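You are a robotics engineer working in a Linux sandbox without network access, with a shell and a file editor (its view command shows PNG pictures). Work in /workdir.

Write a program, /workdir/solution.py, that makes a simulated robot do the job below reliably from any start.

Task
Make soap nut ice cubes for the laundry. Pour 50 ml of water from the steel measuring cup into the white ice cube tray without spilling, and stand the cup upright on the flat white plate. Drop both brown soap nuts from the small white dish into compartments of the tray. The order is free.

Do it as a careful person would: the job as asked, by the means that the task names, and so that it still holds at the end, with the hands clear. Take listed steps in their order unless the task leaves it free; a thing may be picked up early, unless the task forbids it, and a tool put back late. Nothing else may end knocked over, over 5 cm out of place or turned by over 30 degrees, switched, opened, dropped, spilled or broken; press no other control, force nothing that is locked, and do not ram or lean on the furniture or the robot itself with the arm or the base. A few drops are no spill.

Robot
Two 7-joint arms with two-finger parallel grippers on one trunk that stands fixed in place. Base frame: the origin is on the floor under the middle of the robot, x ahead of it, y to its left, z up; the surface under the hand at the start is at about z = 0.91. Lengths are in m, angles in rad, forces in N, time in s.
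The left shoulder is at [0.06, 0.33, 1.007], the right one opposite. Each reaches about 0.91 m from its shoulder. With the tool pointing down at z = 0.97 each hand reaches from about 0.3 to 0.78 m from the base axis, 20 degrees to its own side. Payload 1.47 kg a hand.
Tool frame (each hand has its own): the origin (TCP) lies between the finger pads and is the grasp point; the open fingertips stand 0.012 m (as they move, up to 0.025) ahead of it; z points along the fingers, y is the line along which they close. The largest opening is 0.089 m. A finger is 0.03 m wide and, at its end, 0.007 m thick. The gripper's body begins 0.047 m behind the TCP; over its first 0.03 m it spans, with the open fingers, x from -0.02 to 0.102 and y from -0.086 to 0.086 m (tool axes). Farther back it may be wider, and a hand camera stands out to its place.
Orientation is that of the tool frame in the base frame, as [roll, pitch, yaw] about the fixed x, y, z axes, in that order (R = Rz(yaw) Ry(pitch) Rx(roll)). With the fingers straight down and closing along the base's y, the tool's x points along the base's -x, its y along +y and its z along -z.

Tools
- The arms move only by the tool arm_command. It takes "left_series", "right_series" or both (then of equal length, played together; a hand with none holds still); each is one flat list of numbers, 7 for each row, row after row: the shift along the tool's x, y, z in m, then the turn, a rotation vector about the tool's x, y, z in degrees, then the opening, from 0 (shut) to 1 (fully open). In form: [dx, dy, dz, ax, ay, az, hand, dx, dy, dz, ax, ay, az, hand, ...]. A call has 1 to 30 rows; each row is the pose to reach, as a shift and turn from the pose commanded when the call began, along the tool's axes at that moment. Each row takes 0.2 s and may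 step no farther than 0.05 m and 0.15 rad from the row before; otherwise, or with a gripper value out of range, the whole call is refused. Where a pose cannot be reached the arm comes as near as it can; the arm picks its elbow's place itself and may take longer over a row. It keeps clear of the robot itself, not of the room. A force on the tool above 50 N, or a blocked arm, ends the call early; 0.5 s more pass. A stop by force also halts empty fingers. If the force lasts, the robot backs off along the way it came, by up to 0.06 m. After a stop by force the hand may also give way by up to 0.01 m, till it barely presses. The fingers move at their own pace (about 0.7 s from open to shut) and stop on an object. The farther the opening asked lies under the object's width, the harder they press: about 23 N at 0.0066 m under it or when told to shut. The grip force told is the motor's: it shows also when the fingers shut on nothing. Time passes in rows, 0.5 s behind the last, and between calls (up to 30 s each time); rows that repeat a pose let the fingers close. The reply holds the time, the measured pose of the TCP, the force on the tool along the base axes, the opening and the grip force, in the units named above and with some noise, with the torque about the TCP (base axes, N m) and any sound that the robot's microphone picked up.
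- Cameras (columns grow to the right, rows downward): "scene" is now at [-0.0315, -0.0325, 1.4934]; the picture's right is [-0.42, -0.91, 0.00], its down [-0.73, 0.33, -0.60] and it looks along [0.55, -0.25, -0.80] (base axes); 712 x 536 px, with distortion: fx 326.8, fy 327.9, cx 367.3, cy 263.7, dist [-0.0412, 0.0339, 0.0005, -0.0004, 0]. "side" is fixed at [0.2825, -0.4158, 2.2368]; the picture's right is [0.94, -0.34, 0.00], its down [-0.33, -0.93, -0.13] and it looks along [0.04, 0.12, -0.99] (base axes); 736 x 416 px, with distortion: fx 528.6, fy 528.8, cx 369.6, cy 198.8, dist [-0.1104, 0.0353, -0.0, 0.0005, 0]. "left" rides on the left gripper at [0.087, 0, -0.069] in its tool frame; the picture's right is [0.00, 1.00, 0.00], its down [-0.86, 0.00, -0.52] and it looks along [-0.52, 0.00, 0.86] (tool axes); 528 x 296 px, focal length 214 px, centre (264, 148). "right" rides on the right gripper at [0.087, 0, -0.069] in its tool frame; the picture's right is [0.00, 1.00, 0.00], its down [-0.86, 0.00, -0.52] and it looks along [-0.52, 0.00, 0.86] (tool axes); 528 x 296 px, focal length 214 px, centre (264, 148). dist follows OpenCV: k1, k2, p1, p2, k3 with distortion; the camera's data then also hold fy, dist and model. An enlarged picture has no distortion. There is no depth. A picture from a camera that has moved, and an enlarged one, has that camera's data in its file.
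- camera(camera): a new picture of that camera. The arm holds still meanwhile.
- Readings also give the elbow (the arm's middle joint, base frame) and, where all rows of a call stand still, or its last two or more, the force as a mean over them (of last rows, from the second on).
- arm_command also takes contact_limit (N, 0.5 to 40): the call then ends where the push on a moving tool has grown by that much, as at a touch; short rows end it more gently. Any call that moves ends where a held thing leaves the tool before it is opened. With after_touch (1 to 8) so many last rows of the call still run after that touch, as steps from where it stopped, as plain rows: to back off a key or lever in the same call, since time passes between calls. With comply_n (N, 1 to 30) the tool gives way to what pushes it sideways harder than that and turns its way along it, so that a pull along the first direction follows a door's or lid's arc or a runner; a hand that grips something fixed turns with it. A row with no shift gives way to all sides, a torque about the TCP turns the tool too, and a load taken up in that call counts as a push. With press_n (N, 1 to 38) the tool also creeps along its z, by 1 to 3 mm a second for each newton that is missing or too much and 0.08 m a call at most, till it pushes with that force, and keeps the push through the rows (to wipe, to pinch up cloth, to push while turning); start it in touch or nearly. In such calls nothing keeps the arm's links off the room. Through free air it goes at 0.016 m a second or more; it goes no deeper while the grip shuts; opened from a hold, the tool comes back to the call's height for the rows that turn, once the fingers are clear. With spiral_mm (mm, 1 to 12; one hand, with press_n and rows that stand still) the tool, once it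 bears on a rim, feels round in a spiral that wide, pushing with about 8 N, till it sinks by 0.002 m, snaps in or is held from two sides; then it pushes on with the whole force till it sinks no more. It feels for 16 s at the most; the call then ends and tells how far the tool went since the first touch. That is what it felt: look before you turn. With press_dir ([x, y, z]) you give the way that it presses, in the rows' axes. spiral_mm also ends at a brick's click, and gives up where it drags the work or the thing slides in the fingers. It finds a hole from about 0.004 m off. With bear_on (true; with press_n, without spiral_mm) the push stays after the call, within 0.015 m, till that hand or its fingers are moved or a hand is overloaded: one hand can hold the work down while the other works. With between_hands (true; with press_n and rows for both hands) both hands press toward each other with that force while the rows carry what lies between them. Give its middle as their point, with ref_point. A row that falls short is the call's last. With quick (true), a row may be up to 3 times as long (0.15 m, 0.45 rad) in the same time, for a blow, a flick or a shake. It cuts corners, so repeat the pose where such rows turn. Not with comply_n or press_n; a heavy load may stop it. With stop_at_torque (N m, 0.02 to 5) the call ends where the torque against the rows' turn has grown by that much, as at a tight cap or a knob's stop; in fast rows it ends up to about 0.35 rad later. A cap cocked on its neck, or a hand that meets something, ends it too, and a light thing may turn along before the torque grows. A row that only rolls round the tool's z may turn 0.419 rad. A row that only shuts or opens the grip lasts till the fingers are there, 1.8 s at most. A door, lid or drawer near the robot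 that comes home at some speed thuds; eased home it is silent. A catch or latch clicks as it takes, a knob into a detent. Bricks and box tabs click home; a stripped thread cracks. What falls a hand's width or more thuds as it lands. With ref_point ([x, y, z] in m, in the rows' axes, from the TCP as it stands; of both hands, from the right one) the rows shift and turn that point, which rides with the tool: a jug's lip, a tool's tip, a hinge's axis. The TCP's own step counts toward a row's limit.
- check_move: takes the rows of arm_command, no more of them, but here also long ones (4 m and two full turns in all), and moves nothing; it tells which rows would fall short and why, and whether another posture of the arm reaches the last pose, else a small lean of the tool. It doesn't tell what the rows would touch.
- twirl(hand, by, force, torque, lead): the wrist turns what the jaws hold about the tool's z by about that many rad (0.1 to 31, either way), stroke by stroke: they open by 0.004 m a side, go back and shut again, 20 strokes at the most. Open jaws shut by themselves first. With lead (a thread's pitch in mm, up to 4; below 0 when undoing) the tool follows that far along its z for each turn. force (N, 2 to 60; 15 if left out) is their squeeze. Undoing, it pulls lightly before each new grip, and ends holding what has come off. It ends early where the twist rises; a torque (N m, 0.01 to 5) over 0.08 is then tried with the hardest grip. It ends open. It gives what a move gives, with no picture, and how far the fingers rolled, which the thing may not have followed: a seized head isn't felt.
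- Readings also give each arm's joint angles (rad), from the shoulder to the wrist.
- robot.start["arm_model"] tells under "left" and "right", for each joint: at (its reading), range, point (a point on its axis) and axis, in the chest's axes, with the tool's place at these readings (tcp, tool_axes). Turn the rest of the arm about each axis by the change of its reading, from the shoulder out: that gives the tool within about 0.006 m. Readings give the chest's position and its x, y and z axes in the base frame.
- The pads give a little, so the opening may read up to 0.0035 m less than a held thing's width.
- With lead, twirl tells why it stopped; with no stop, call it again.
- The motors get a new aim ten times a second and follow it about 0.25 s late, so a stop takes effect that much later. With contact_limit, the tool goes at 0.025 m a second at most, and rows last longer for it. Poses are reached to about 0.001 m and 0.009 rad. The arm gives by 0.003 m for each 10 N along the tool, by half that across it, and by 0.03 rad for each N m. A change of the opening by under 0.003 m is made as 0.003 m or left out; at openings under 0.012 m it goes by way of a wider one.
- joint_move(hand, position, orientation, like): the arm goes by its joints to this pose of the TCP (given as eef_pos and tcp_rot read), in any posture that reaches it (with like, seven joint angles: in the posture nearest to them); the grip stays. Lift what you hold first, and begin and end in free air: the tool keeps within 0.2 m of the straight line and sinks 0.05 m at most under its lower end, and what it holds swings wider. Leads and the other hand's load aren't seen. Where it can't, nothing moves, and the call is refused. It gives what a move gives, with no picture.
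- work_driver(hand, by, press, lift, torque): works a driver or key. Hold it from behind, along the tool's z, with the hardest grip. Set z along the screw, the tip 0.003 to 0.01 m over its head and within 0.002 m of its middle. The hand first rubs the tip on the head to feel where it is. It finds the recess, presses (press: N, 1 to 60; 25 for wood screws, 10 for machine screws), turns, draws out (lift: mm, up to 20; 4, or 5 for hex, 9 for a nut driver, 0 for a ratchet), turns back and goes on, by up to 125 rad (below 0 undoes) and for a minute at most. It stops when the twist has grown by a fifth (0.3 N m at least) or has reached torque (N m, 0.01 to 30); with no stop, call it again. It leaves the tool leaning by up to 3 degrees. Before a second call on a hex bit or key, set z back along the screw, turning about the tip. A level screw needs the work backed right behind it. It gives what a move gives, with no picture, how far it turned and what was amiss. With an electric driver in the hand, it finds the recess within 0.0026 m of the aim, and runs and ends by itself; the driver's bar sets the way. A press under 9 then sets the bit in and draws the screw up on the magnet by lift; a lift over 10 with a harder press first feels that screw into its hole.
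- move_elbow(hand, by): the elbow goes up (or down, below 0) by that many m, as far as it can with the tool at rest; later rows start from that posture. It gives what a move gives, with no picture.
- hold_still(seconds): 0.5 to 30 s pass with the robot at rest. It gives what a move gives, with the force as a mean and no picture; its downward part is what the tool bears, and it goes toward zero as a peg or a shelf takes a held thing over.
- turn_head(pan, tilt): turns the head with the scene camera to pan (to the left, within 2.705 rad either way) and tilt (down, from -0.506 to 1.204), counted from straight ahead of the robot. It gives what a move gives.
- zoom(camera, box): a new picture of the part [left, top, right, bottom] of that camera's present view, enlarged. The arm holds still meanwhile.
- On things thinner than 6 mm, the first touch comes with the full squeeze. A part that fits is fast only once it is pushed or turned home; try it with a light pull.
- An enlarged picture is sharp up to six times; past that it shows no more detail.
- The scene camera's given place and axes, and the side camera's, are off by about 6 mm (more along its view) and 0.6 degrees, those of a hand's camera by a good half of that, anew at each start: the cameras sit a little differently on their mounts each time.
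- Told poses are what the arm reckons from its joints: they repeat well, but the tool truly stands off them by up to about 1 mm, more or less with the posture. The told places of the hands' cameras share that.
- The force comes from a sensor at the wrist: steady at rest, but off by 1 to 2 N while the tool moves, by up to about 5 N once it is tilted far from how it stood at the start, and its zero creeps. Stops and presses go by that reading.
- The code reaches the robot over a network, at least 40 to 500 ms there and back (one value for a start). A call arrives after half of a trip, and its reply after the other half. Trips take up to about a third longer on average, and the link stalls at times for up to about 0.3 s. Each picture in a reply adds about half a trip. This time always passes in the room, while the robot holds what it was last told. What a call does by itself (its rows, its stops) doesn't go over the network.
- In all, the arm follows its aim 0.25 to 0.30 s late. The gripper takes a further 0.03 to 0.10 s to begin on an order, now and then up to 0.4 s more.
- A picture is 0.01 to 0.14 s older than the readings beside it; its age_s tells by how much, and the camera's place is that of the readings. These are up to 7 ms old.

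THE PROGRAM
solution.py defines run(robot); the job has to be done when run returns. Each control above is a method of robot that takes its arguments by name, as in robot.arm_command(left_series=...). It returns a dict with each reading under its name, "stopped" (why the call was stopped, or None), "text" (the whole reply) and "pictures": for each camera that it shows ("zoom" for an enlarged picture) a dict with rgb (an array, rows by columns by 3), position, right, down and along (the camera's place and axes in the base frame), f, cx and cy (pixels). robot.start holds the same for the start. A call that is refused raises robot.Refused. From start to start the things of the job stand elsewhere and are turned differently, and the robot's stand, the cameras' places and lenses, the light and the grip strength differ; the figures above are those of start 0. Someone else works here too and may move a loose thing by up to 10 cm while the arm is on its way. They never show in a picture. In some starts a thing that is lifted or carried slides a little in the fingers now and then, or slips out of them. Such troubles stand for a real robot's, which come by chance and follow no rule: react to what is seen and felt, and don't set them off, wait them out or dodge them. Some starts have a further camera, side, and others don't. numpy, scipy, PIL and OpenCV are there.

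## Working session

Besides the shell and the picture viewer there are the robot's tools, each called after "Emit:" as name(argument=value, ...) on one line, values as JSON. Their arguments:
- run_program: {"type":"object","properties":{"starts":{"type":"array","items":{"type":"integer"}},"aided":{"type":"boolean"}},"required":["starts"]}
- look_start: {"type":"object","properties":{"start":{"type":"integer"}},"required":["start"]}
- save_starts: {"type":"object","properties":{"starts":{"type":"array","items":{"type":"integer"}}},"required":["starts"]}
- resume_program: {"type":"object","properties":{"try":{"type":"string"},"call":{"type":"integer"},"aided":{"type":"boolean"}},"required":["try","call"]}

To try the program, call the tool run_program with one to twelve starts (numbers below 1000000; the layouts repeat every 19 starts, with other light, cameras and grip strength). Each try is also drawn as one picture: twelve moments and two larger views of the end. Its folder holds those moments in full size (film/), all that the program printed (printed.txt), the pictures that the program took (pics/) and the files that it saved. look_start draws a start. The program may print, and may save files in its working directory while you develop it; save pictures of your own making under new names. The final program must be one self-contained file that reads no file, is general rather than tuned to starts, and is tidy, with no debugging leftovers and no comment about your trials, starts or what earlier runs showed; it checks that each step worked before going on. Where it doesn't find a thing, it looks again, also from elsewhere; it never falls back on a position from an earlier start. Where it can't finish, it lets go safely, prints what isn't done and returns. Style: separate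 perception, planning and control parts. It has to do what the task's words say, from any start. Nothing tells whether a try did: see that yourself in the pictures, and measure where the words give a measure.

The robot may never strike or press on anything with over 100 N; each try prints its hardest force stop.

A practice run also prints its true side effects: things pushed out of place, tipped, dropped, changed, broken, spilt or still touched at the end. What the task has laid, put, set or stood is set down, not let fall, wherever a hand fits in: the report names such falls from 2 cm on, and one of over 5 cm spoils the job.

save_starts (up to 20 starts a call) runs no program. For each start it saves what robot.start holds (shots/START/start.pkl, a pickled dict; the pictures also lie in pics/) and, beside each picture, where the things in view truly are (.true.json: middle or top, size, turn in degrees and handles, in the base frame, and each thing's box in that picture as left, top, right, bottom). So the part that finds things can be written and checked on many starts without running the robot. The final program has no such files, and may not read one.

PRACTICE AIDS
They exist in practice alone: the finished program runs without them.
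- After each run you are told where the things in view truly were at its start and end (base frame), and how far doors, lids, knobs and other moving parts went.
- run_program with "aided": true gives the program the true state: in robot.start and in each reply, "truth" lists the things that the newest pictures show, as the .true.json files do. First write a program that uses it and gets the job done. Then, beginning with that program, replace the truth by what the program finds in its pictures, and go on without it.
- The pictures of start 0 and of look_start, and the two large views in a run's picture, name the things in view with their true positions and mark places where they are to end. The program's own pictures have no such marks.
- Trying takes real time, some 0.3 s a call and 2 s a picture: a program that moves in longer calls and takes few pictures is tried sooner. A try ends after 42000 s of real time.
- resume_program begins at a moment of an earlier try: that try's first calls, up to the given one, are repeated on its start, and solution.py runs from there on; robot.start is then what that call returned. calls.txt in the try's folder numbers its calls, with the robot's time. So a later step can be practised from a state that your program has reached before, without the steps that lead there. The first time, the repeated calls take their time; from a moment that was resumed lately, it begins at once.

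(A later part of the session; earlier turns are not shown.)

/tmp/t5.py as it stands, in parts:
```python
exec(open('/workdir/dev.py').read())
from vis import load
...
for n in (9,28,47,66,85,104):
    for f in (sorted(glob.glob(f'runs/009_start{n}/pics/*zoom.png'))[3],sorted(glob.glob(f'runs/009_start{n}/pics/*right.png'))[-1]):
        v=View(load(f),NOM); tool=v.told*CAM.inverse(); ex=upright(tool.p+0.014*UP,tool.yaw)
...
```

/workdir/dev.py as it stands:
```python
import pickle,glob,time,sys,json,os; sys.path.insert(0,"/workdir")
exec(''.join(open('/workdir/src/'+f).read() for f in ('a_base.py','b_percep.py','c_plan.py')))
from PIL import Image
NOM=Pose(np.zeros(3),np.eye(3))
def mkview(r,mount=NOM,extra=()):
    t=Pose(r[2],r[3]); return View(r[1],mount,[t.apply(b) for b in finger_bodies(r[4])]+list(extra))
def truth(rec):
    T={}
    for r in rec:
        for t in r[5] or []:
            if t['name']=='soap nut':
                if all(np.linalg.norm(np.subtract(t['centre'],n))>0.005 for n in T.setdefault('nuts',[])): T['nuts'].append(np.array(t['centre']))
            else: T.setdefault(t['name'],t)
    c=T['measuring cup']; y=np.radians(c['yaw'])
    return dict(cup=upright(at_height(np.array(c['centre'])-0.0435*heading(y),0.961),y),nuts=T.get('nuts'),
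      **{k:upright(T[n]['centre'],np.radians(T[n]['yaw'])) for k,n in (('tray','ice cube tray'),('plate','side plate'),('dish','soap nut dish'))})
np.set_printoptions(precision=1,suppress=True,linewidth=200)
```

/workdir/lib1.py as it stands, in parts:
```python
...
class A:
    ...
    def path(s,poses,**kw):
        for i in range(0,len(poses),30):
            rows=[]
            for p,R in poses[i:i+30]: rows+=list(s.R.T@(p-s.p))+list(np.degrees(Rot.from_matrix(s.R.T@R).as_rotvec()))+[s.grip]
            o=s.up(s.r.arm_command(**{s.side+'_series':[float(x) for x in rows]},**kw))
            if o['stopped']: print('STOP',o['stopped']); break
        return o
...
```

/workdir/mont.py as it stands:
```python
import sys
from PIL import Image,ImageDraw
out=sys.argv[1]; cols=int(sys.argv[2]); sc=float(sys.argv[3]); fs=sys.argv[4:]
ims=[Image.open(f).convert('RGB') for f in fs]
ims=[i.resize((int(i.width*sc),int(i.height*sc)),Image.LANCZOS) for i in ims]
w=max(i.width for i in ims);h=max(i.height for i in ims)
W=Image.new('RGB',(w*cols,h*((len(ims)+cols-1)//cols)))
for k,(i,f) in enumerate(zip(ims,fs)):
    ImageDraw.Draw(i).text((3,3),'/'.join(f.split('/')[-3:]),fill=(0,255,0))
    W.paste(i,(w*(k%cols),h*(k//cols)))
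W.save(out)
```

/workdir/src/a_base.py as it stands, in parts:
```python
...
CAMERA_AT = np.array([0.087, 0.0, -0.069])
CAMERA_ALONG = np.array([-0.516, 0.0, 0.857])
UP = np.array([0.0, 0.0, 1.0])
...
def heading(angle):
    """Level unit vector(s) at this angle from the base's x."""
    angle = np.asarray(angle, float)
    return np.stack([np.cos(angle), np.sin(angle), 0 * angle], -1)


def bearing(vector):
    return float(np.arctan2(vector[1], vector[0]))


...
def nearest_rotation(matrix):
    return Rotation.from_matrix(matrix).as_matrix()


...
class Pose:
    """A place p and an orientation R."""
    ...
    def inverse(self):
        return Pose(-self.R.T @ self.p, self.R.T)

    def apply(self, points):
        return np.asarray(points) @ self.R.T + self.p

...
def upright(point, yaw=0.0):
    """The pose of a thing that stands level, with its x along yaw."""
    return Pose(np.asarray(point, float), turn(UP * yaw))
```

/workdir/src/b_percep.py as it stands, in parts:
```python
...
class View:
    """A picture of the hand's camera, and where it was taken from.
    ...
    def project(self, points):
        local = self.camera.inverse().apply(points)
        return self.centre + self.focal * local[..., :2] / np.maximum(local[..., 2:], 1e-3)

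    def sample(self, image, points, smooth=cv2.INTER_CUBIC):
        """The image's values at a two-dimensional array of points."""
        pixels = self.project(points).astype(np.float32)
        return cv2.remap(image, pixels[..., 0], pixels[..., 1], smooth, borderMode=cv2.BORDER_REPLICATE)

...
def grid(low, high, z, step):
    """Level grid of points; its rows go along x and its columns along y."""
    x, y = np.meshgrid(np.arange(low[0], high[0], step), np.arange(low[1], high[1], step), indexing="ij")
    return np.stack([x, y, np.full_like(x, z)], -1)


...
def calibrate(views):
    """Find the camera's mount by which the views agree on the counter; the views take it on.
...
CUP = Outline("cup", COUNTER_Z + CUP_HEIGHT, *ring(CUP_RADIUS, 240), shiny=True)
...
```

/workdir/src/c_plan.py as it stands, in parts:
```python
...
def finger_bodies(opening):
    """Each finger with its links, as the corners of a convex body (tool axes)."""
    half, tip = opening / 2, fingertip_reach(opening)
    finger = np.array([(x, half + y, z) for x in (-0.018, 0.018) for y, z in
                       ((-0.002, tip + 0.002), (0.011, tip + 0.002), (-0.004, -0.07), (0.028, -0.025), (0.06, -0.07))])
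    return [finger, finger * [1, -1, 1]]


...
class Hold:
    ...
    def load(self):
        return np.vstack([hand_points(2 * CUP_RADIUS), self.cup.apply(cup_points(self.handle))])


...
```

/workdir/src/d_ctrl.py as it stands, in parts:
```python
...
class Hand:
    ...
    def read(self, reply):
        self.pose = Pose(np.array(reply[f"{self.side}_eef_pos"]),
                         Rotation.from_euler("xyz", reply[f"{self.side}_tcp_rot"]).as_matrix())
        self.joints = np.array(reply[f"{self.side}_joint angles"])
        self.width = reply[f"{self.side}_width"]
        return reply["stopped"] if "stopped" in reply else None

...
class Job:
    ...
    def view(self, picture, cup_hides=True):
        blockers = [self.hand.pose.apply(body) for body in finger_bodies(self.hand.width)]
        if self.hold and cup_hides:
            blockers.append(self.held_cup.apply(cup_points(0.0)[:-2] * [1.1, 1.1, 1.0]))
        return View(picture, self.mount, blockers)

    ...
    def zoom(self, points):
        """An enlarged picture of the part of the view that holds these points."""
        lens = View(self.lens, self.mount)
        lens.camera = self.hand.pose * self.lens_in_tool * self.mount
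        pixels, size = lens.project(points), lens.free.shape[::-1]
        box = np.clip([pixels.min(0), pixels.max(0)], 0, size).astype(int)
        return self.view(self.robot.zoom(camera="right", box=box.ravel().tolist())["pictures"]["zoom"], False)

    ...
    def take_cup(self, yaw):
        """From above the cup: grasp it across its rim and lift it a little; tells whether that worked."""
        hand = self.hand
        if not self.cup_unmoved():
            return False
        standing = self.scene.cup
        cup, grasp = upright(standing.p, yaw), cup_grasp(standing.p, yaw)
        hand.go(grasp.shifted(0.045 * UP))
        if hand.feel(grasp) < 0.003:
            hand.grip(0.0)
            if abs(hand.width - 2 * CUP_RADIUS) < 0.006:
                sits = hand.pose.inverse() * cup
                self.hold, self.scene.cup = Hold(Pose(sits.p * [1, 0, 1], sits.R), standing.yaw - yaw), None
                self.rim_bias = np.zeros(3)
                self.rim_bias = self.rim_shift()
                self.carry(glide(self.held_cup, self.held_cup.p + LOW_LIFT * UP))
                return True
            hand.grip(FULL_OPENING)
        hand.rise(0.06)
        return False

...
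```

View /workdir/v/a.png

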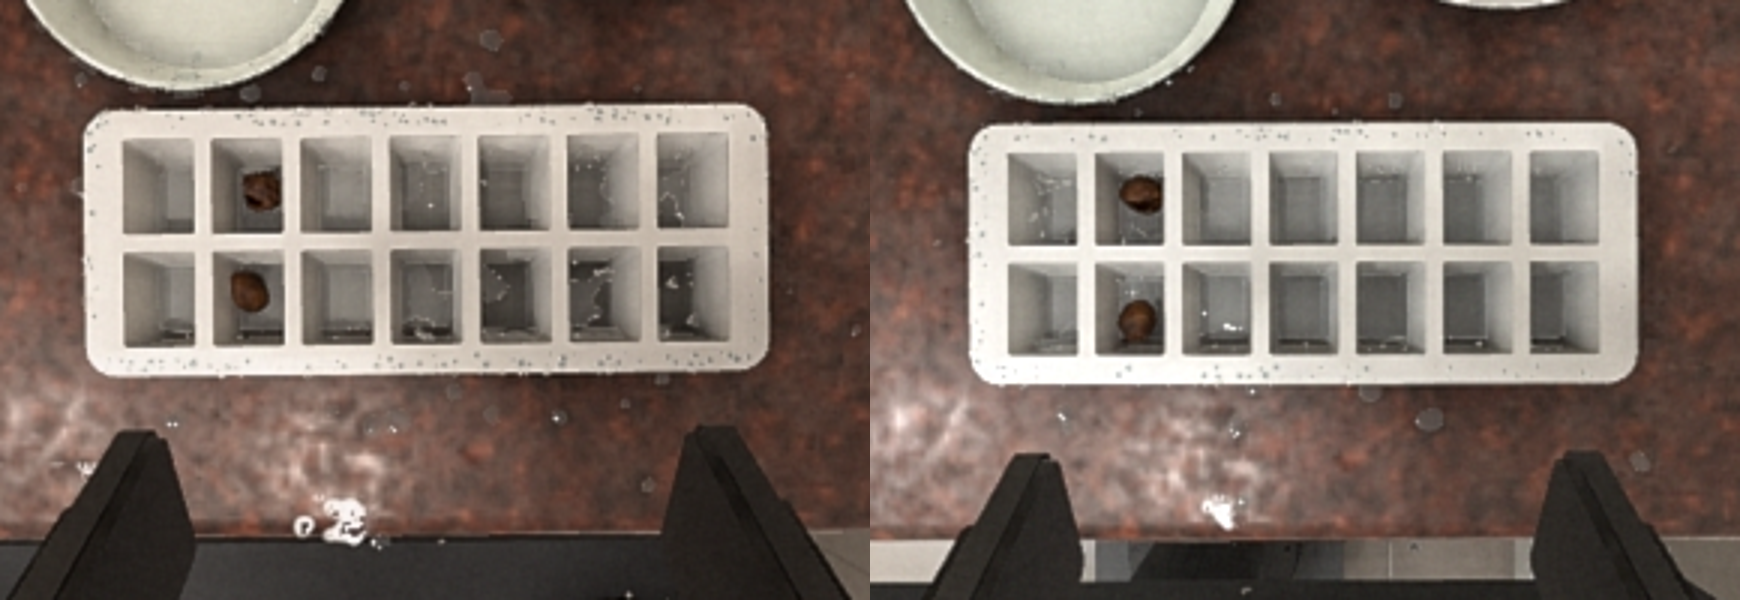

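```bash
cd /workdir; for d in runs/00[4-9]_*; do echo $d $(head -c 150 $d/printed.txt | head -1); done; cat lib1.py; python3 - <<'E'
import pickle
s=pickle.load(open('shots/0/start.pkl','rb')); print(s.keys())
E
cat shots/0/pics/000_scene.true.json | python3 -c "
import json,sys
for t in json.load(sys.stdin) if True else []: print(t)" 2>&1 | cut -c1-260 | head -20
```

```text
runs/004_start9 go [0.3292 0.3 1.2506] q [ 0.611 -0.517 -0.274 1.644 -0.143 1.991 -2.831] dq pred [ 0.01 -0. -0. 0. -0. 0. 0. ]
runs/005_start9
runs/006_start9
runs/008_start28 (0.003, 2, 0, 0, 0, 1, 56)
runs/008_start47 (0.003, 1.5, 0, 0.022, -90, 0.03, 56)
runs/008_start66 (0.003, 15, -0.03, 0, 0, 1, 58)
runs/008_start9 (0.003, 6, 0, 0, 0, 1, 56)
runs/009_start104 (0.004, 8.4, 0, 0.022, -90, 0.03, 58)
runs/009_start28 (0.004, 4, 0, 0, 0, 1, 58)
runs/009_start47 (0.004, 14, 0, 0, 0, 1, 60)
runs/009_start66 (0.004, 8.4, 0, 0.01, -90, 0.042, 54)
runs/009_start85 (0.004, 8.4, -0.085, 0, 0, 0.05, 62)
runs/009_start9 (0.004, 8.4, 0, 0, 0, 1, 56)
import numpy as np, json
from scipy.spatial.transform import Rotation as Rot
from scipy.optimize import least_squares
UP=np.array([0,0,1.])
def rv(v): return Rot.from_rotvec(v).as_matrix()
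def heading(a): return np.array([np.cos(a),np.sin(a),0.])
def tool_rot(yaw,lean=0.):
    """tool x toward yaw; lean>0 swings the fingers toward tool x (camera on top)"""
    x=heading(yaw); return np.column_stack([x,np.cross(-UP,x),-UP])@rv([0,lean,0])
class Kin:
    def __init__(s,m,chest):
        s.q0=np.array(m['at']); s.lim=np.array(m['range']); s.pt=np.array(m['point'])+chest; s.ax=np.array(m['axis']); s.ax/=np.linalg.norm(s.ax,axis=1)[:,None]
        s.tcp=np.array(m['tcp'])+chest; s.R0=Rot.from_matrix(np.array(m['tool_axes']).T).as_matrix()
    def fk(s,q):
        Rs=rv(s.ax*(q-s.q0)[:,None]); R=np.eye(3); t=np.zeros(3); P=[];A=[]
        for i in range(7):
            P.append(R@s.pt[i]+t); A.append(R@s.ax[i]); R=R@Rs[i]; t=P[-1]-R@s.pt[i]
        return R@s.tcp+t,R@s.R0,np.array(P),np.array(A)
    def ik(s,q,p,R,pull=0.,it=30):
        q=np.array(q,float)
        for k in range(it):
            p0,R0,P,A=s.fk(q); e=np.r_[p-p0,Rot.from_matrix(R@R0.T).as_rotvec()]
            J=np.vstack([np.cross(A,p0-P).T,A.T]); Ji=J.T@np.linalg.inv(J@J.T+1e-5*np.eye(6))
            d=Ji@e
            if pull and k<it-5: d+=(np.eye(7)-Ji@J)@(-pull*q*np.array([0,0,1,0,.3,0,0]))
            elif np.abs(e).max()<1e-4: break
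            q+=d*min(1,0.5/np.abs(d).max())
        return q,np.abs(e).max()
class A:
    def __init__(s,robot,side):
        s.r=robot; s.side=side; s.up(robot.start); s.grip=min(1,s.w/0.089)
        if 'arm_model' in robot.start: s.k=Kin(robot.start['arm_model'][side],np.array(robot.start['chest position']))
    def up(s,o):
        s.o=o; s.p=np.array(o[s.side+'_eef_pos']); s.R=Rot.from_euler('xyz',o[s.side+'_tcp_rot']).as_matrix(); s.w=o[s.side+'_width']; s.q=np.array(o[s.side+'_joint angles']); return o
    def path(s,poses,**kw):
        for i in range(0,len(poses),30):
            rows=[]
            for p,R in poses[i:i+30]: rows+=list(s.R.T@(p-s.p))+list(np.degrees(Rot.from_matrix(s.R.T@R).as_rotvec()))+[s.grip]
            o=s.up(s.r.arm_command(**{s.side+'_series':[float(x) for x in rows]},**kw))
            if o['stopped']: print('STOP',o['stopped']); break
        return o
    def go(s,p,R=None,grip=None,step=0.04,ang=0.12,**kw):
        p=np.array(p,float); R=s.R if R is None else R
        if grip is not None: s.grip=grip
        d=p-s.p; w=Rot.from_matrix(s.R.T@R).as_rotvec()
        n=int(max(1,np.ceil(np.linalg.norm(d)/step),np.ceil(np.linalg.norm(w)/ang)))
        poses=[(s.p+d*i/n,s.R@rv(w*i/n)) for i in range(1,n+1)]
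        q=s.q
        for pp,RR in poses: q,_=s.k.ik(q,pp,RR)
        o=s.path(poses,**kw)
        print('go',np.round(s.p,4),'q',s.q,'dq pred',np.round(s.q-q,2))
        return o
    def jump(s,p,R):
        best=None
        for j7 in (-2,0,2):
            q,e=s.k.ik([np.arctan2(p[1]-s.k.pt[0][1],p[0]-0.06)*s.k.ax[0][2],-0.3,0,1.8,0,1.6,j7],np.array(p),R,pull=0.5)
            if e<1e-3 and (np.abs(q[6])<3.0) and (best is None or abs(q[6])<abs(best[6])): best=q
        o=s.up(s.r.joint_move(hand=s.side,position=[float(x) for x in p],orientation=Rot.from_matrix(R).as_euler('xyz').tolist(),like=best.tolist()))
        print('jump',np.round(best,2),s.q,o['stopped']); return o
    def zoom(s,P,rad):
        cam=s.p+s.R@np.array([0.087,0,-0.069]); q=s.R.T@(np.array(P)-cam); z=q@[-0.516,0,0.857]
        u=264+213.7*q[1]/z; v=148+213.7*(q@[-0.857,0,-0.516])/z; h=213.7*rad/z
        return s.r.zoom(camera=s.side,box=[int(max(0,u-h)),int(max(0,v-h)),int(min(528,u+h)),int(min(296,v+h))])
def find(o,name): return [t for t in o['truth'] if t['name']==name]
dict_keys(['stopped', 'text', 'time', 'left_eef_pos', 'left_tcp_rot', 'left_wrist_force', 'left_wrist_torque', 'left_width', 'left_grip_force', 'left_joint angles', 'left_elbow', 'right_eef_pos', 'right_tcp_rot', 'right_wrist_force', 'right_wrist_torque', 'right_width', 'right_grip_force', 'right_joint angles', 'right_elbow', 'chest position', 'chest axes', 'head pan, tilt', 'pictures', 'arm_model'])
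time_s
things
```

```bash
cd /workdir; sed -n '74,140p' runs/011_start0/log.txt | cut -c1-90 | tr '\n' ';'; echo; sed -n '60,100p' runs/011_start12/log.txt | cut -c1-90 | tr '\n' ';';P=runs/011_start; python3 mont.py v/a.png 3 1 ${P}0/pics/123_zoom.png ${P}0/pics/127_zoom.png ${P}0/pics/144_zoom.png ${P}0/pics/149_zoom.png ${P}12/pics/106_zoom.png ${P}12/pics/110_zoom.png ${P}12/pics/113_zoom.png ${P}17/pics/123_zoom.png ${P}0/pics/083_zoom.png; cat vis.py; cat runs/011_start0/pics/123_zoom.json
```

```text
set_cup_down(0.9160) ;stand_cup_on_plate() ;find_cup() [0.5553, -0.2866, 0.9677];measure_rim() ;find_cup() [0.5553, -0.2886, 0.9677];measure_rim() ;find_cup() [0.556, -0.288, 0.9677];find_cup() [0.556, -0.288, 0.9677];measure_rim() ;find_cup() [0.468, -0.176, 0.9977];measure_rim() ;find_cup() [0.556, -0.288, 0.9677];find_cup() [0.556, -0.288, 0.9677];measure_rim() [0.5546, -0.2865, 0.9692];find_handle() [2.8100,0.5203];water_in() 44.3797;find_cup() [0.5566, -0.2885, 0.9677];measure_rim() ;find_cup() [0.5566, -0.2885, 0.9677];measure_rim() ;find_cup() [0.4686, -0.1765, 0.9977];measure_rim() ;find_cup() [0.4806, -0.1765, 0.9737];measure_rim() ;find_cup() [0.5566, -0.2825, 0.9617];measure_rim() [0.5549, -0.2865, 0.9691];find_handle() [2.8623,0.4569];water_in() 44.7558;inspect_cup() 44.5677;update plate True (0.5555,-0.2852,0.9300|0);cup_on_plate() True;pour_water() ;update tray True (0.3491,-0.2008,0.9420|90);nuts_at_tray() [[[0.3269, -0.1308, 0.942],[0.3714, -0.1309, 0.942]],[]];move_nuts() ;
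set_cup_down(0.9160) ;stand_cup_on_plate() ;find_cup() [0.5987, -0.2365, 0.9617];measure_rim() ;find_cup() [0.6047, -0.2345, 0.9677];measure_rim() [0.6037, -0.235, 0.967];find_handle() [-1.7628,0.7726];water_in() 31.9684;find_cup() [0.6037, -0.233, 0.9677];measure_rim() ;find_cup() [0.6057, -0.235, 0.9677];measure_rim() [0.6043, -0.2341, 0.968];find_handle() [-1.7628,0.5391];water_in() 28.5835;find_cup() [0.606, -0.2286, 0.9617];measure_rim() [0.6045, -0.2335, 0.968];find_handle() [-1.7628,0.6135];water_in() 28.5835;inspect_cup() 28.5835;update plate True (0.6029,-0.2353,0.9300|0);cup_on_plate() True;pour_water() ;update tray True (0.3988,-0.1495,0.9420|90);nuts_at_tray() [[[0.3765, -0.0795, 0.942],[0.421, -0.0794, 0.942]],[]];move_nuts() ;import numpy as np, cv2, json, pickle
from PIL import Image
def load(f):
    d=json.load(open(f[:-4]+'.json')); d={k:(np.array(v) if isinstance(v,list) else v) for k,v in d.items()}
    d['rgb']=np.array(Image.open(f).convert('RGB')); return d
def proj(c,P):
    q=np.asarray(P)-c['position']; z=q@c['along']; x=q@c['right']/z; y=q@c['down']/z
    if 'dist' in c:
        k1,k2,p1,p2,k3=c['dist']; r=x*x+y*y; s=1+k1*r+k2*r*r+k3*r**3
        x,y=x*s+2*p1*x*y+p2*(r+2*x*x), y*s+p1*(r+2*y*y)+2*p2*x*y
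    return np.stack([c['cx']+c['f']*x,c['cy']+c.get('fy',c['f'])*y],-1)
def ortho(c,z,x0,x1,y0,y1,res):
    X,Y=np.meshgrid(np.arange(x1,x0,-res),np.arange(y1,y0,-res),indexing='ij')
    uv=proj(c,np.stack([X,Y,X*0+z],-1)).astype(np.float32)
    return cv2.remap(c['rgb'],uv[...,0],uv[...,1],cv2.INTER_LINEAR)
def ray(c,u,v,z):
    d=c['along']+c['right']*(u-c['cx'])/c['f']+c['down']*(v-c['cy'])/c.get('fy',c['f'])
    return c['position']+d*(z-c['position'][2])/d[2]
{"position": [0.6094, -0.1942, 1.1073], "right": [0.8625, -0.5061, -0.0019], "down": [-0.4024, -0.6882, 0.6037], "along": [-0.3068, -0.5198, -0.7972], "f": 687.5, "cx": 272.0, "cy": 183.4, "age_s": 0.047}
```

View /workdir/v/a.png

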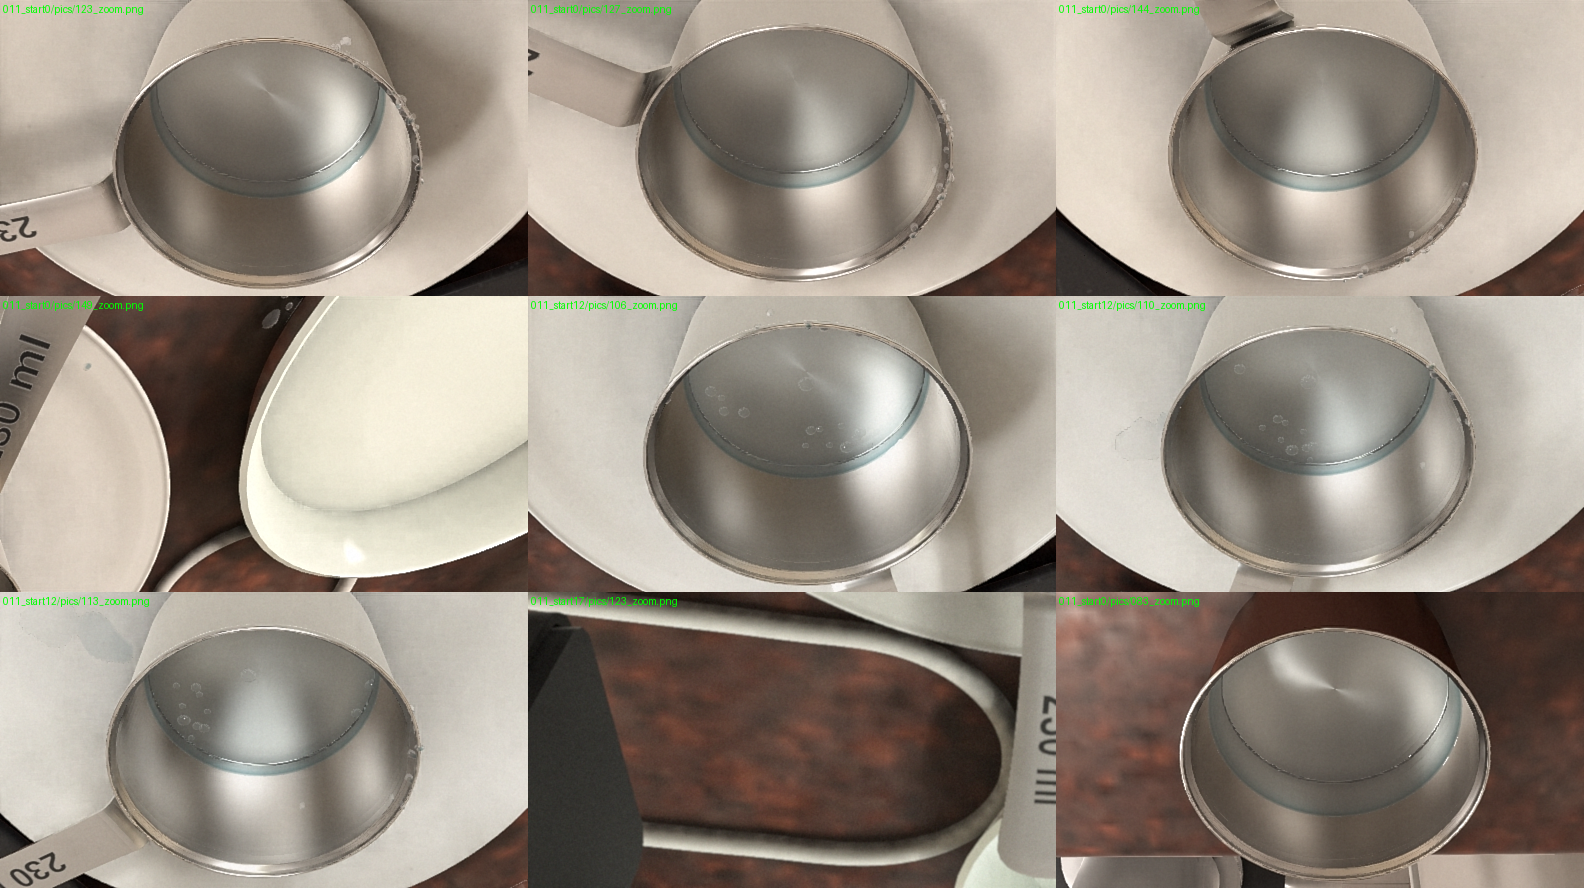

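```bash
cd /workdir; cat /tmp/t5.py | head -30; cat > mkset.py <<'E'
# collects zoom pictures of a run (needs log.txt) -> /tmp/set_RUN.pkl
exec(open('/workdir/dev.py').read())
import re,vis
CAM=Pose(CAMERA_AT,nearest_rotation(np.column_stack([[0,1,0],[-0.857,0,-0.516],CAMERA_ALONG])))
def tool_of(pic): return View(pic,NOM).told*CAM.inverse()
def blocked(pic,mount,w=0.089):
    t=tool_of(pic); return View(pic,mount,[t.apply(b) for b in finger_bodies(w)])
if __name__=='__main__':
  out=[]
  for d in sorted(glob.glob(f'/workdir/runs/{sys.argv[1]}_start*')):
    fs=sorted(f for f in glob.glob(d+'/pics/*.png') if not os.path.basename(f).startswith('000'))
    rights=[f for f in fs if f.endswith('right.png')]; zooms=[f for f in fs if f.endswith('zoom.png')]
    mount,n=calibrate([blocked(vis.load(f),NOM) for f in rights[:4]])
    L=open(d+'/log.txt').read().split('\n'); k=0; rough=None; w=0.089
    for l in L:
        if l.startswith('find_cup') and '[' in l: rough=np.array(eval(l[l.index('['):]))
        if l.startswith('grip'): w=float(l.split()[3])
        if l.startswith('measure_rim') or l.startswith('rim_shift'):
            f=zooms[k]; k+=1; prev=[r for r in rights if r<f][-1]
            out.append(dict(f=f,kind='stand' if l[0]=='m' else 'held',rough=rough,w=w if l[0]=='r' else 0.089,mount=(mount.p,mount.R),prev=prev,log=l))
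    print(d,n,k,len(zooms))
  pickle.dump(out,open(f'/tmp/set_{sys.argv[1]}.pkl','wb'))
E
python3 mkset.py 011
```

```text
exec(open('/workdir/dev.py').read())
from vis import load
CAM=Pose(CAMERA_AT,nearest_rotation(np.array([[0.0, 1.0, 0.0], [-0.857, 0.0, -0.516], [-0.516, 0.0, 0.857]]).T))
np.set_printoptions(precision=0)
for n in (9,28,47,66,85,104):
    for f in (sorted(glob.glob(f'runs/009_start{n}/pics/*zoom.png'))[3],sorted(glob.glob(f'runs/009_start{n}/pics/*right.png'))[-1]):
        v=View(load(f),NOM); tool=v.told*CAM.inverse(); ex=upright(tool.p+0.014*UP,tool.yaw)
        img=cv2.GaussianBlur(bright_lines(v,1.3 if 'zoom' in f else 0.8),(0,0),0.8)
        Z=np.arange(0.008,-0.042,-0.0005); out=[]
        sh=np.array(list(product(np.arange(-0.012,0.0121,0.0004),np.arange(-0.003,0.0031,0.0004),[0])))
        for z in Z:
            P=ex.apply(CUP.points[::3]+(sh+[0,0,z])[:,None]); 
            sc=v.sample(img,P,cv2.INTER_LINEAR).sum(1)/np.maximum(v.sees(P).sum(1),50); out.append((sc.max(),*sh[sc.argmax()]))
        out=np.array(out); k=out[:,0].argmax()
        print(n,f[-9:-4],round(Z[k]*1000,1),(out[k,1:3]*1000),out[:,0].reshape(-1,5).max(1)*100)
/workdir/runs/011_start0 318 20 20
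/workdir/runs/011_start10 349 15 15
/workdir/runs/011_start12 382 13 13
/workdir/runs/011_start17 201 21 21
/workdir/runs/011_start3 305 9 9
/workdir/runs/011_start9 733 19 19
```

```bash
cd /workdir; cat > /tmp/t8.py <<'E'
exec(open('/workdir/mkset.py').read().split("if __name__")[0])
S=pickle.load(open('/tmp/set_011.pkl','rb'))
rows=[]
for s in S:
    if s['kind']!='stand' or '[' not in s['log']: continue
    rim=np.array(eval(s['log'][s['log'].index('['):]))
    v=blocked(vis.load(s['f']),Pose(*s['mount']))
    a=bearing(rim-v.camera.p)+np.linspace(-np.pi,np.pi,700)
    P=rim+heading(a)[None]*np.arange(0.043,0.034,-0.0001)[:,None,None]
    im=v.sample(v.rgb,P); im=(im/np.percentile(im,98)*255).clip(0,255).astype(np.uint8); im[33,::20]=(255,0,0); im[-2:]=0
    rows.append((s['f'],rim,im))
print(len(rows)); sel=rows[::3][:8]+[r for r in rows if r[1][2]>0.965][:6]
for r in sel: print(r[0][-28:],r[1].round(4).tolist())
Image.fromarray(np.hstack([np.vstack([r[2] for r in sel[:7]]),np.vstack([r[2] for r in sel[7:14]])])).save('/workdir/v/a.png')
E
python3 /tmp/t8.py
```

```text
32
011_start0/pics/064_zoom.png [0.3049, -0.4604, 0.9626]
011_start0/pics/087_zoom.png [0.3036, -0.4614, 0.9624]
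11_start10/pics/065_zoom.png [0.4228, -0.6152, 0.9618]
11_start10/pics/078_zoom.png [0.4229, -0.6153, 0.9621]
11_start12/pics/065_zoom.png [0.3324, -0.402, 0.9618]
11_start12/pics/116_zoom.png [0.6043, -0.2341, 0.968]
11_start17/pics/067_zoom.png [0.3769, -0.4816, 0.9616]
11_start17/pics/126_zoom.png [0.6063, -0.2829, 0.9678]
011_start0/pics/166_zoom.png [0.5546, -0.2865, 0.9692]
011_start0/pics/187_zoom.png [0.5549, -0.2865, 0.9691]
11_start12/pics/110_zoom.png [0.6037, -0.235, 0.967]
11_start12/pics/116_zoom.png [0.6043, -0.2341, 0.968]
11_start12/pics/123_zoom.png [0.6045, -0.2335, 0.968]
11_start17/pics/126_zoom.png [0.6063, -0.2829, 0.9678]
```

View /workdir/v/a.png

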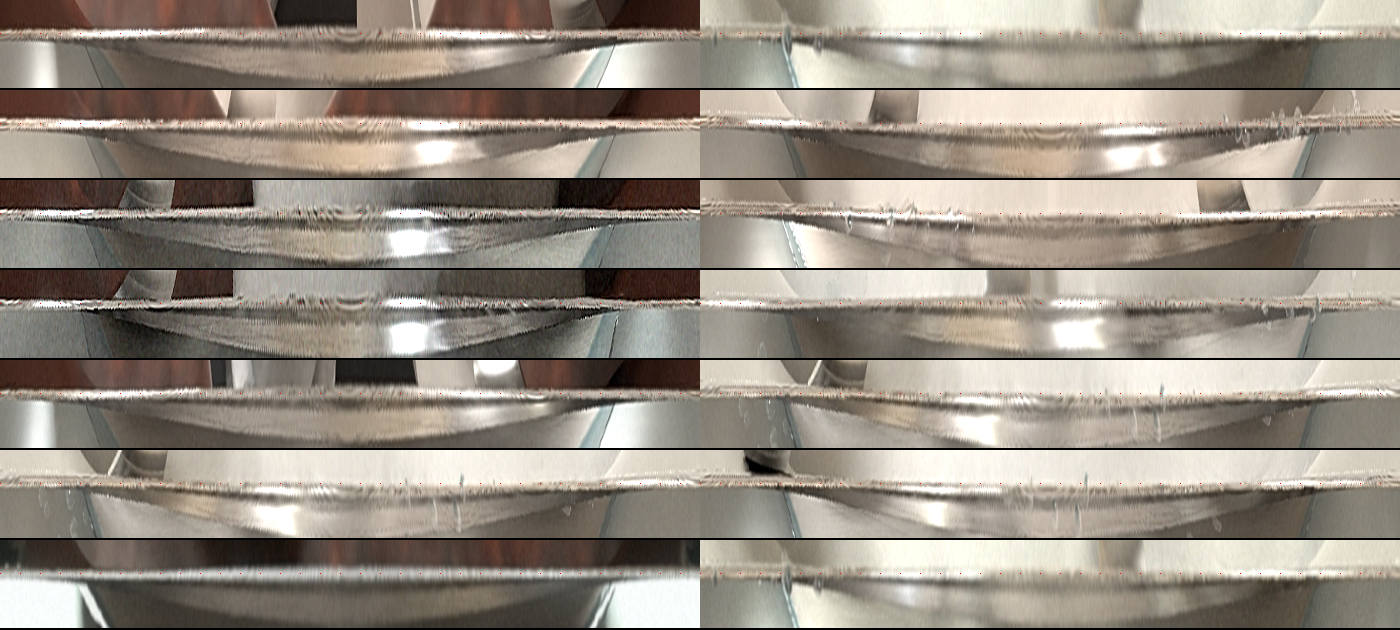

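```bash
cd /workdir; cat > /tmp/t9.py <<'E'
exec(open('/workdir/mkset.py').read().split("if __name__")[0])
S=pickle.load(open('/tmp/set_011.pkl','rb'))
def rim_scores(view, rims, blur, faint=0.02):
    fall = (ndimage.gaussian_filter(view.shade, 0.8, order=(0, 1)) + 1j * ndimage.gaussian_filter(view.shade, 0.8, order=(1, 0)))
    field = view.free * (fall / np.hypot(np.abs(fall), faint)) ** 2
    layers = cv2.GaussianBlur(np.dstack([field.real, field.imag]).astype(np.float32), (0, 0), blur)
    points = rims[:, None] + CUP.points[::2]
    tangents = np.diff(view.project(rims.mean(0) + np.vstack([CUP.points[-1:], CUP.points[1::2]])), axis=0) @ [1, 1j]
    normals = -(tangents / np.abs(tangents)) ** 2
    values = view.sample(layers, points, cv2.INTER_LINEAR)
    sees = view.sees(points)
    return (sees * (values[..., 0] * normals.real + values[..., 1] * normals.imag)).sum(1) / np.maximum(sees.sum(1), 60)
if __name__=='__main__':
  H=[s for s in S if s['kind']=='held']
  for n in (9,28,47,66,85,104): H.append(dict(f=sorted(glob.glob(f'/workdir/runs/009_start{n}/pics/*zoom.png'))[3],mount=(NOM.p,NOM.R),w=0.078))
  H.append(dict(f=sorted(glob.glob(f'/workdir/runs/009_start85/pics/*right.png'))[-1],mount=(NOM.p,NOM.R),w=0.078))
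  for s in H:
    pic=vis.load(s['f']); v=blocked(pic,Pose(*s['mount']),s['w']); t=tool_of(pic); ex=upright(t.p+0.014*UP,t.yaw)
    Z=np.arange(0.008,-0.042,-0.001); sh=grid((-0.008,-0.002),(0.008,0.0021),0,0.0005).reshape(-1,3)
    R=ex.apply((sh[None]+Z[:,None,None]*UP).reshape(-1,3))
    sc=rim_scores(v,R,1.5).reshape(len(Z),-1); m=sc.max(1)
    pk=[k for k in range(len(Z)) if m[k]==m[max(0,k-2):k+3].max() and m[k]>0.2]
    print(s['f'][-27:-9].replace('/pics',''),' '.join(f"{Z[k]*1000:.0f}:{m[k]*100:.0f}(x{sh[sc[k].argmax(),0]*1000:.1f})" for k in pk), '| top',int(m[0]*100))
E
python3 /tmp/t9.py
```

```text
11_start0/094 -3:64(x2.0) -6:69(x2.5) -21:30(x3.0) -30:41(x4.0) -38:43(x-1.5) | top 37
11_start0/096 -3:64(x2.0) -7:67(x2.0) -20:29(x3.0) -31:41(x3.5) -38:45(x-1.5) | top 37
11_start0/099 -2:67(x2.0) -6:73(x2.5) -31:42(x3.0) -38:45(x-2.0) | top 36
11_start0/101 -3:63(x1.5) -7:68(x2.0) -21:30(x3.0) -32:44(x3.0) -38:51(x-1.5) | top 35
11_start0/109 -7:64(x2.0) -24:25(x0.0) -41:27(x5.0) | top 29
11_start0/112 -3:54(x2.0) -7:61(x2.0) -41:26(x4.5) | top 27
1_start10/106 2:40(x1.0) -3:44(x1.5) -7:46(x1.5) -11:44(x1.0) -18:43(x1.5) -40:42(x-2.0) | top 32
1_start10/109 -3:43(x1.5) -7:46(x1.5) -14:42(x1.0) -36:39(x1.0) -40:45(x-2.0) | top 32
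1_start10/111 0:44(x1.0) -7:52(x1.5) -12:48(x1.0) -16:47(x1.5) -40:46(x-2.5) | top 33
1_start10/114 0:42(x1.0) -7:46(x1.5) -10:45(x0.5) -18:41(x1.5) -36:40(x1.0) -40:45(x-2.5) | top 30
1_start10/121 0:38(x1.0) -7:44(x1.5) -13:39(x1.0) -16:39(x-1.0) -30:28(x-2.0) -36:23(x-2.0) | top 29
1_start10/124 -9:36(x-1.5) -15:33(x1.0) | top 26
1_start10/127 0:31(x1.0) -7:36(x1.5) -12:33(x2.0) -16:33(x2.0) | top 24
1_start10/129 -7:35(x1.5) -13:32(x1.0) -17:32(x2.0) | top 23
1_start10/131 -2:34(x1.0) -7:38(x1.5) -13:34(x1.0) -16:35(x1.5) | top 23
1_start12/079 0:60(x1.0) -4:63(x1.5) -39:50(x-2.5) | top 41
1_start12/081 7:44(x1.0) 0:59(x1.0) -4:63(x1.5) -39:50(x-2.5) | top 42
1_start12/084 0:59(x1.0) -4:63(x1.5) -18:32(x1.0) -39:49(x-2.5) | top 41
1_start12/086 0:56(x1.0) -4:55(x1.0) -39:48(x-2.5) | top 35
1_start12/094 -1:52(x1.0) -5:53(x1.0) -23:26(x0.5) -41:23(x5.0) | top 30
1_start12/097 0:54(x1.0) -4:58(x1.5) | top 34
1_start17/097 -3:58(x2.0) -7:65(x2.0) -37:43(x3.5) | top 38
1_start17/100 -3:59(x2.0) -7:65(x2.0) -23:33(x3.0) -37:44(x3.5) | top 38
1_start17/102 -3:58(x1.5) -7:66(x2.0) -20:35(x2.5) -37:44(x3.0) | top 38
1_start17/105 -3:52(x1.5) -7:59(x1.5) -23:30(x2.5) -37:40(x3.0) | top 30
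1_start17/112 -3:52(x1.5) -7:59(x2.0) -25:28(x2.5) | top 28
1_start17/115 -3:51(x1.5) -7:56(x1.5) | top 29
1_start17/136 -3:49(x1.5) -7:56(x2.0) -29:22(x3.0) | top 28
1_start17/138 -3:49(x1.5) -7:56(x2.0) | top 25
1_start17/141 -3:52(x1.5) -7:60(x2.0) -32:23(x3.0) -36:22(x3.0) | top 28
1_start17/148 -3:53(x1.5) -7:59(x2.0) -32:24(x2.5) | top 30
1_start17/150 -3:54(x1.5) -7:55(x2.0) -30:20(x2.5) | top 30
1_start17/154 -3:51(x1.5) -7:56(x2.0) -35:20(x3.0) | top 29
1_start17/156 -3:51(x1.5) -7:57(x2.0) | top 28
1_start17/158 -3:51(x1.5) -7:57(x2.0) | top 29
11_start3/092 -2:49(x-1.0) -6:53(x-0.5) -15:45(x-1.0) -32:51(x-2.0) -36:54(x-5.0) | top 35
11_start3/095 -2:50(x-1.0) -6:53(x-0.5) -13:45(x-1.0) -32:50(x-2.0) -36:55(x-5.0) | top 35
11_start3/097 -6:54(x-1.0) -32:53(x-2.0) -36:54(x-5.0) | top 36
11_start3/100 -1:39(x-1.0) -6:42(x-1.0) -13:39(x-1.5) -31:45(x-1.5) -35:46(x-4.5) | top 27
11_start3/103 0:37(x-1.0) -6:40(x-0.5) -9:40(x-1.5) -14:39(x-1.5) -36:49(x-5.0) | top 28
11_start9/072 -2:55(x0.0) -6:59(x0.0) -20:33(x0.5) -33:42(x0.5) -39:42(x-4.0) | top 35
11_start9/074 -2:54(x0.0) -6:57(x0.0) -33:40(x0.5) -38:42(x-3.5) | top 34
11_start9/077 -2:58(x0.0) -6:61(x0.0) -25:29(x0.5) -33:42(x1.0) -39:45(x-4.0) | top 37
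11_start9/080 -2:53(x0.0) -6:58(x0.0) -34:42(x-0.5) -39:49(x-4.0) | top 35
11_start9/088 -2:50(x-0.5) -6:53(x0.0) -9:53(x-2.5) -25:26(x-0.5) -28:26(x0.0) -31:26(x-3.0) -41:23(x-3.5) | top 32
11_start9/091 -2:51(x0.0) -6:56(x0.0) | top 29
11_start9/133 -3:49(x-0.5) -7:52(x-0.5) -41:25(x4.5) | top 27
11_start9/135 -3:49(x-0.5) -7:53(x-0.5) -41:23(x4.5) | top 26
11_start9/138 -3:49(x-1.0) -7:48(x-0.5) -26:22(x-1.5) -31:22(x-1.5) -35:22(x-3.5) -41:25(x-2.0) | top 36
11_start9/141 -2:48(x-1.5) -6:49(x-1.5) -26:22(x-1.0) -35:22(x-3.5) -41:25(x-2.0) | top 35
09_start9/014 -5:56(x1.0) -9:61(x1.0) -14:51(x1.0) -36:39(x1.5) -41:46(x-2.5) | top 32
9_start28/014 -5:52(x-0.5) -9:57(x-0.5) -15:51(x-0.5) -39:41(x-1.0) | top 28
9_start47/015 -3:48(x1.0) -12:48(x1.0) -32:41(x1.0) -37:48(x-3.0) | top 36
9_start66/014 2:48(x3.5) -2:51(x3.5) -10:46(x4.0) -27:44(x4.5) -32:49(x0.0) | top 39
9_start85/014 -12:50(x-6.0) -16:53(x-5.5) -21:51(x-7.0) -41:34(x-6.5) | top 26
_start104/014 -1:50(x4.5) -8:45(x4.5) -32:38(x5.5) -39:50(x0.5) | top 39
_start85/035_ -6:25(x-4.5) -15:30(x-4.0) -21:33(x-4.5) -27:30(x-4.0) -41:60(x-4.0) | top 16
```

```bash
cd /workdir; cat > /tmp/t10.py <<'E'
exec(open('/tmp/t9.py').read().split("if __name__=='__main__':\n  H")[0])
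H=[s for s in S if s['kind']=='held']; ims=[]
for k in (0,3,6,38):
    s=H[k]; pic=vis.load(s['f']); v=blocked(pic,Pose(*s['mount']),s['w']); t=tool_of(pic); ex=upright(t.p+0.014*UP,t.yaw)
    print(s['f'],t.p.round(4).tolist(),pic['f'])
    im=(v.rgb/np.percentile(v.rgb,95)*255).clip(0,255).astype(np.uint8); im[v.free==0]//=2
    im=cv2.resize(im,None,fx=2,fy=2,interpolation=cv2.INTER_CUBIC)
    for (x,z),c in (((0,0),(255,0,0)),((0.002,-0.003),(0,255,0)),((0.002,-0.007),(0,100,255))):
        for u in v.project(ex.apply(CUP.points[::4]+[x,0,z])): cv2.circle(im,tuple(int(a) for a in (u*2+1)),1,c,-1)
    ims.append(im[:,130:930])
Image.fromarray(np.vstack([np.hstack(ims[:2]),np.hstack(ims[2:])])).save('/workdir/v/a.png')
E
python3 /tmp/t10.py
```

```text
/workdir/runs/011_start0/pics/094_zoom.png [0.3021, -0.4625, 0.9496] 363.5
/workdir/runs/011_start0/pics/101_zoom.png [0.295, -0.2019, 0.9929] 363.5
/workdir/runs/011_start10/pics/106_zoom.png [0.422, -0.553, 0.9499] 381.0
/workdir/runs/011_start3/pics/100_zoom.png [0.3469, -0.1689, 0.9929] 405.4
```

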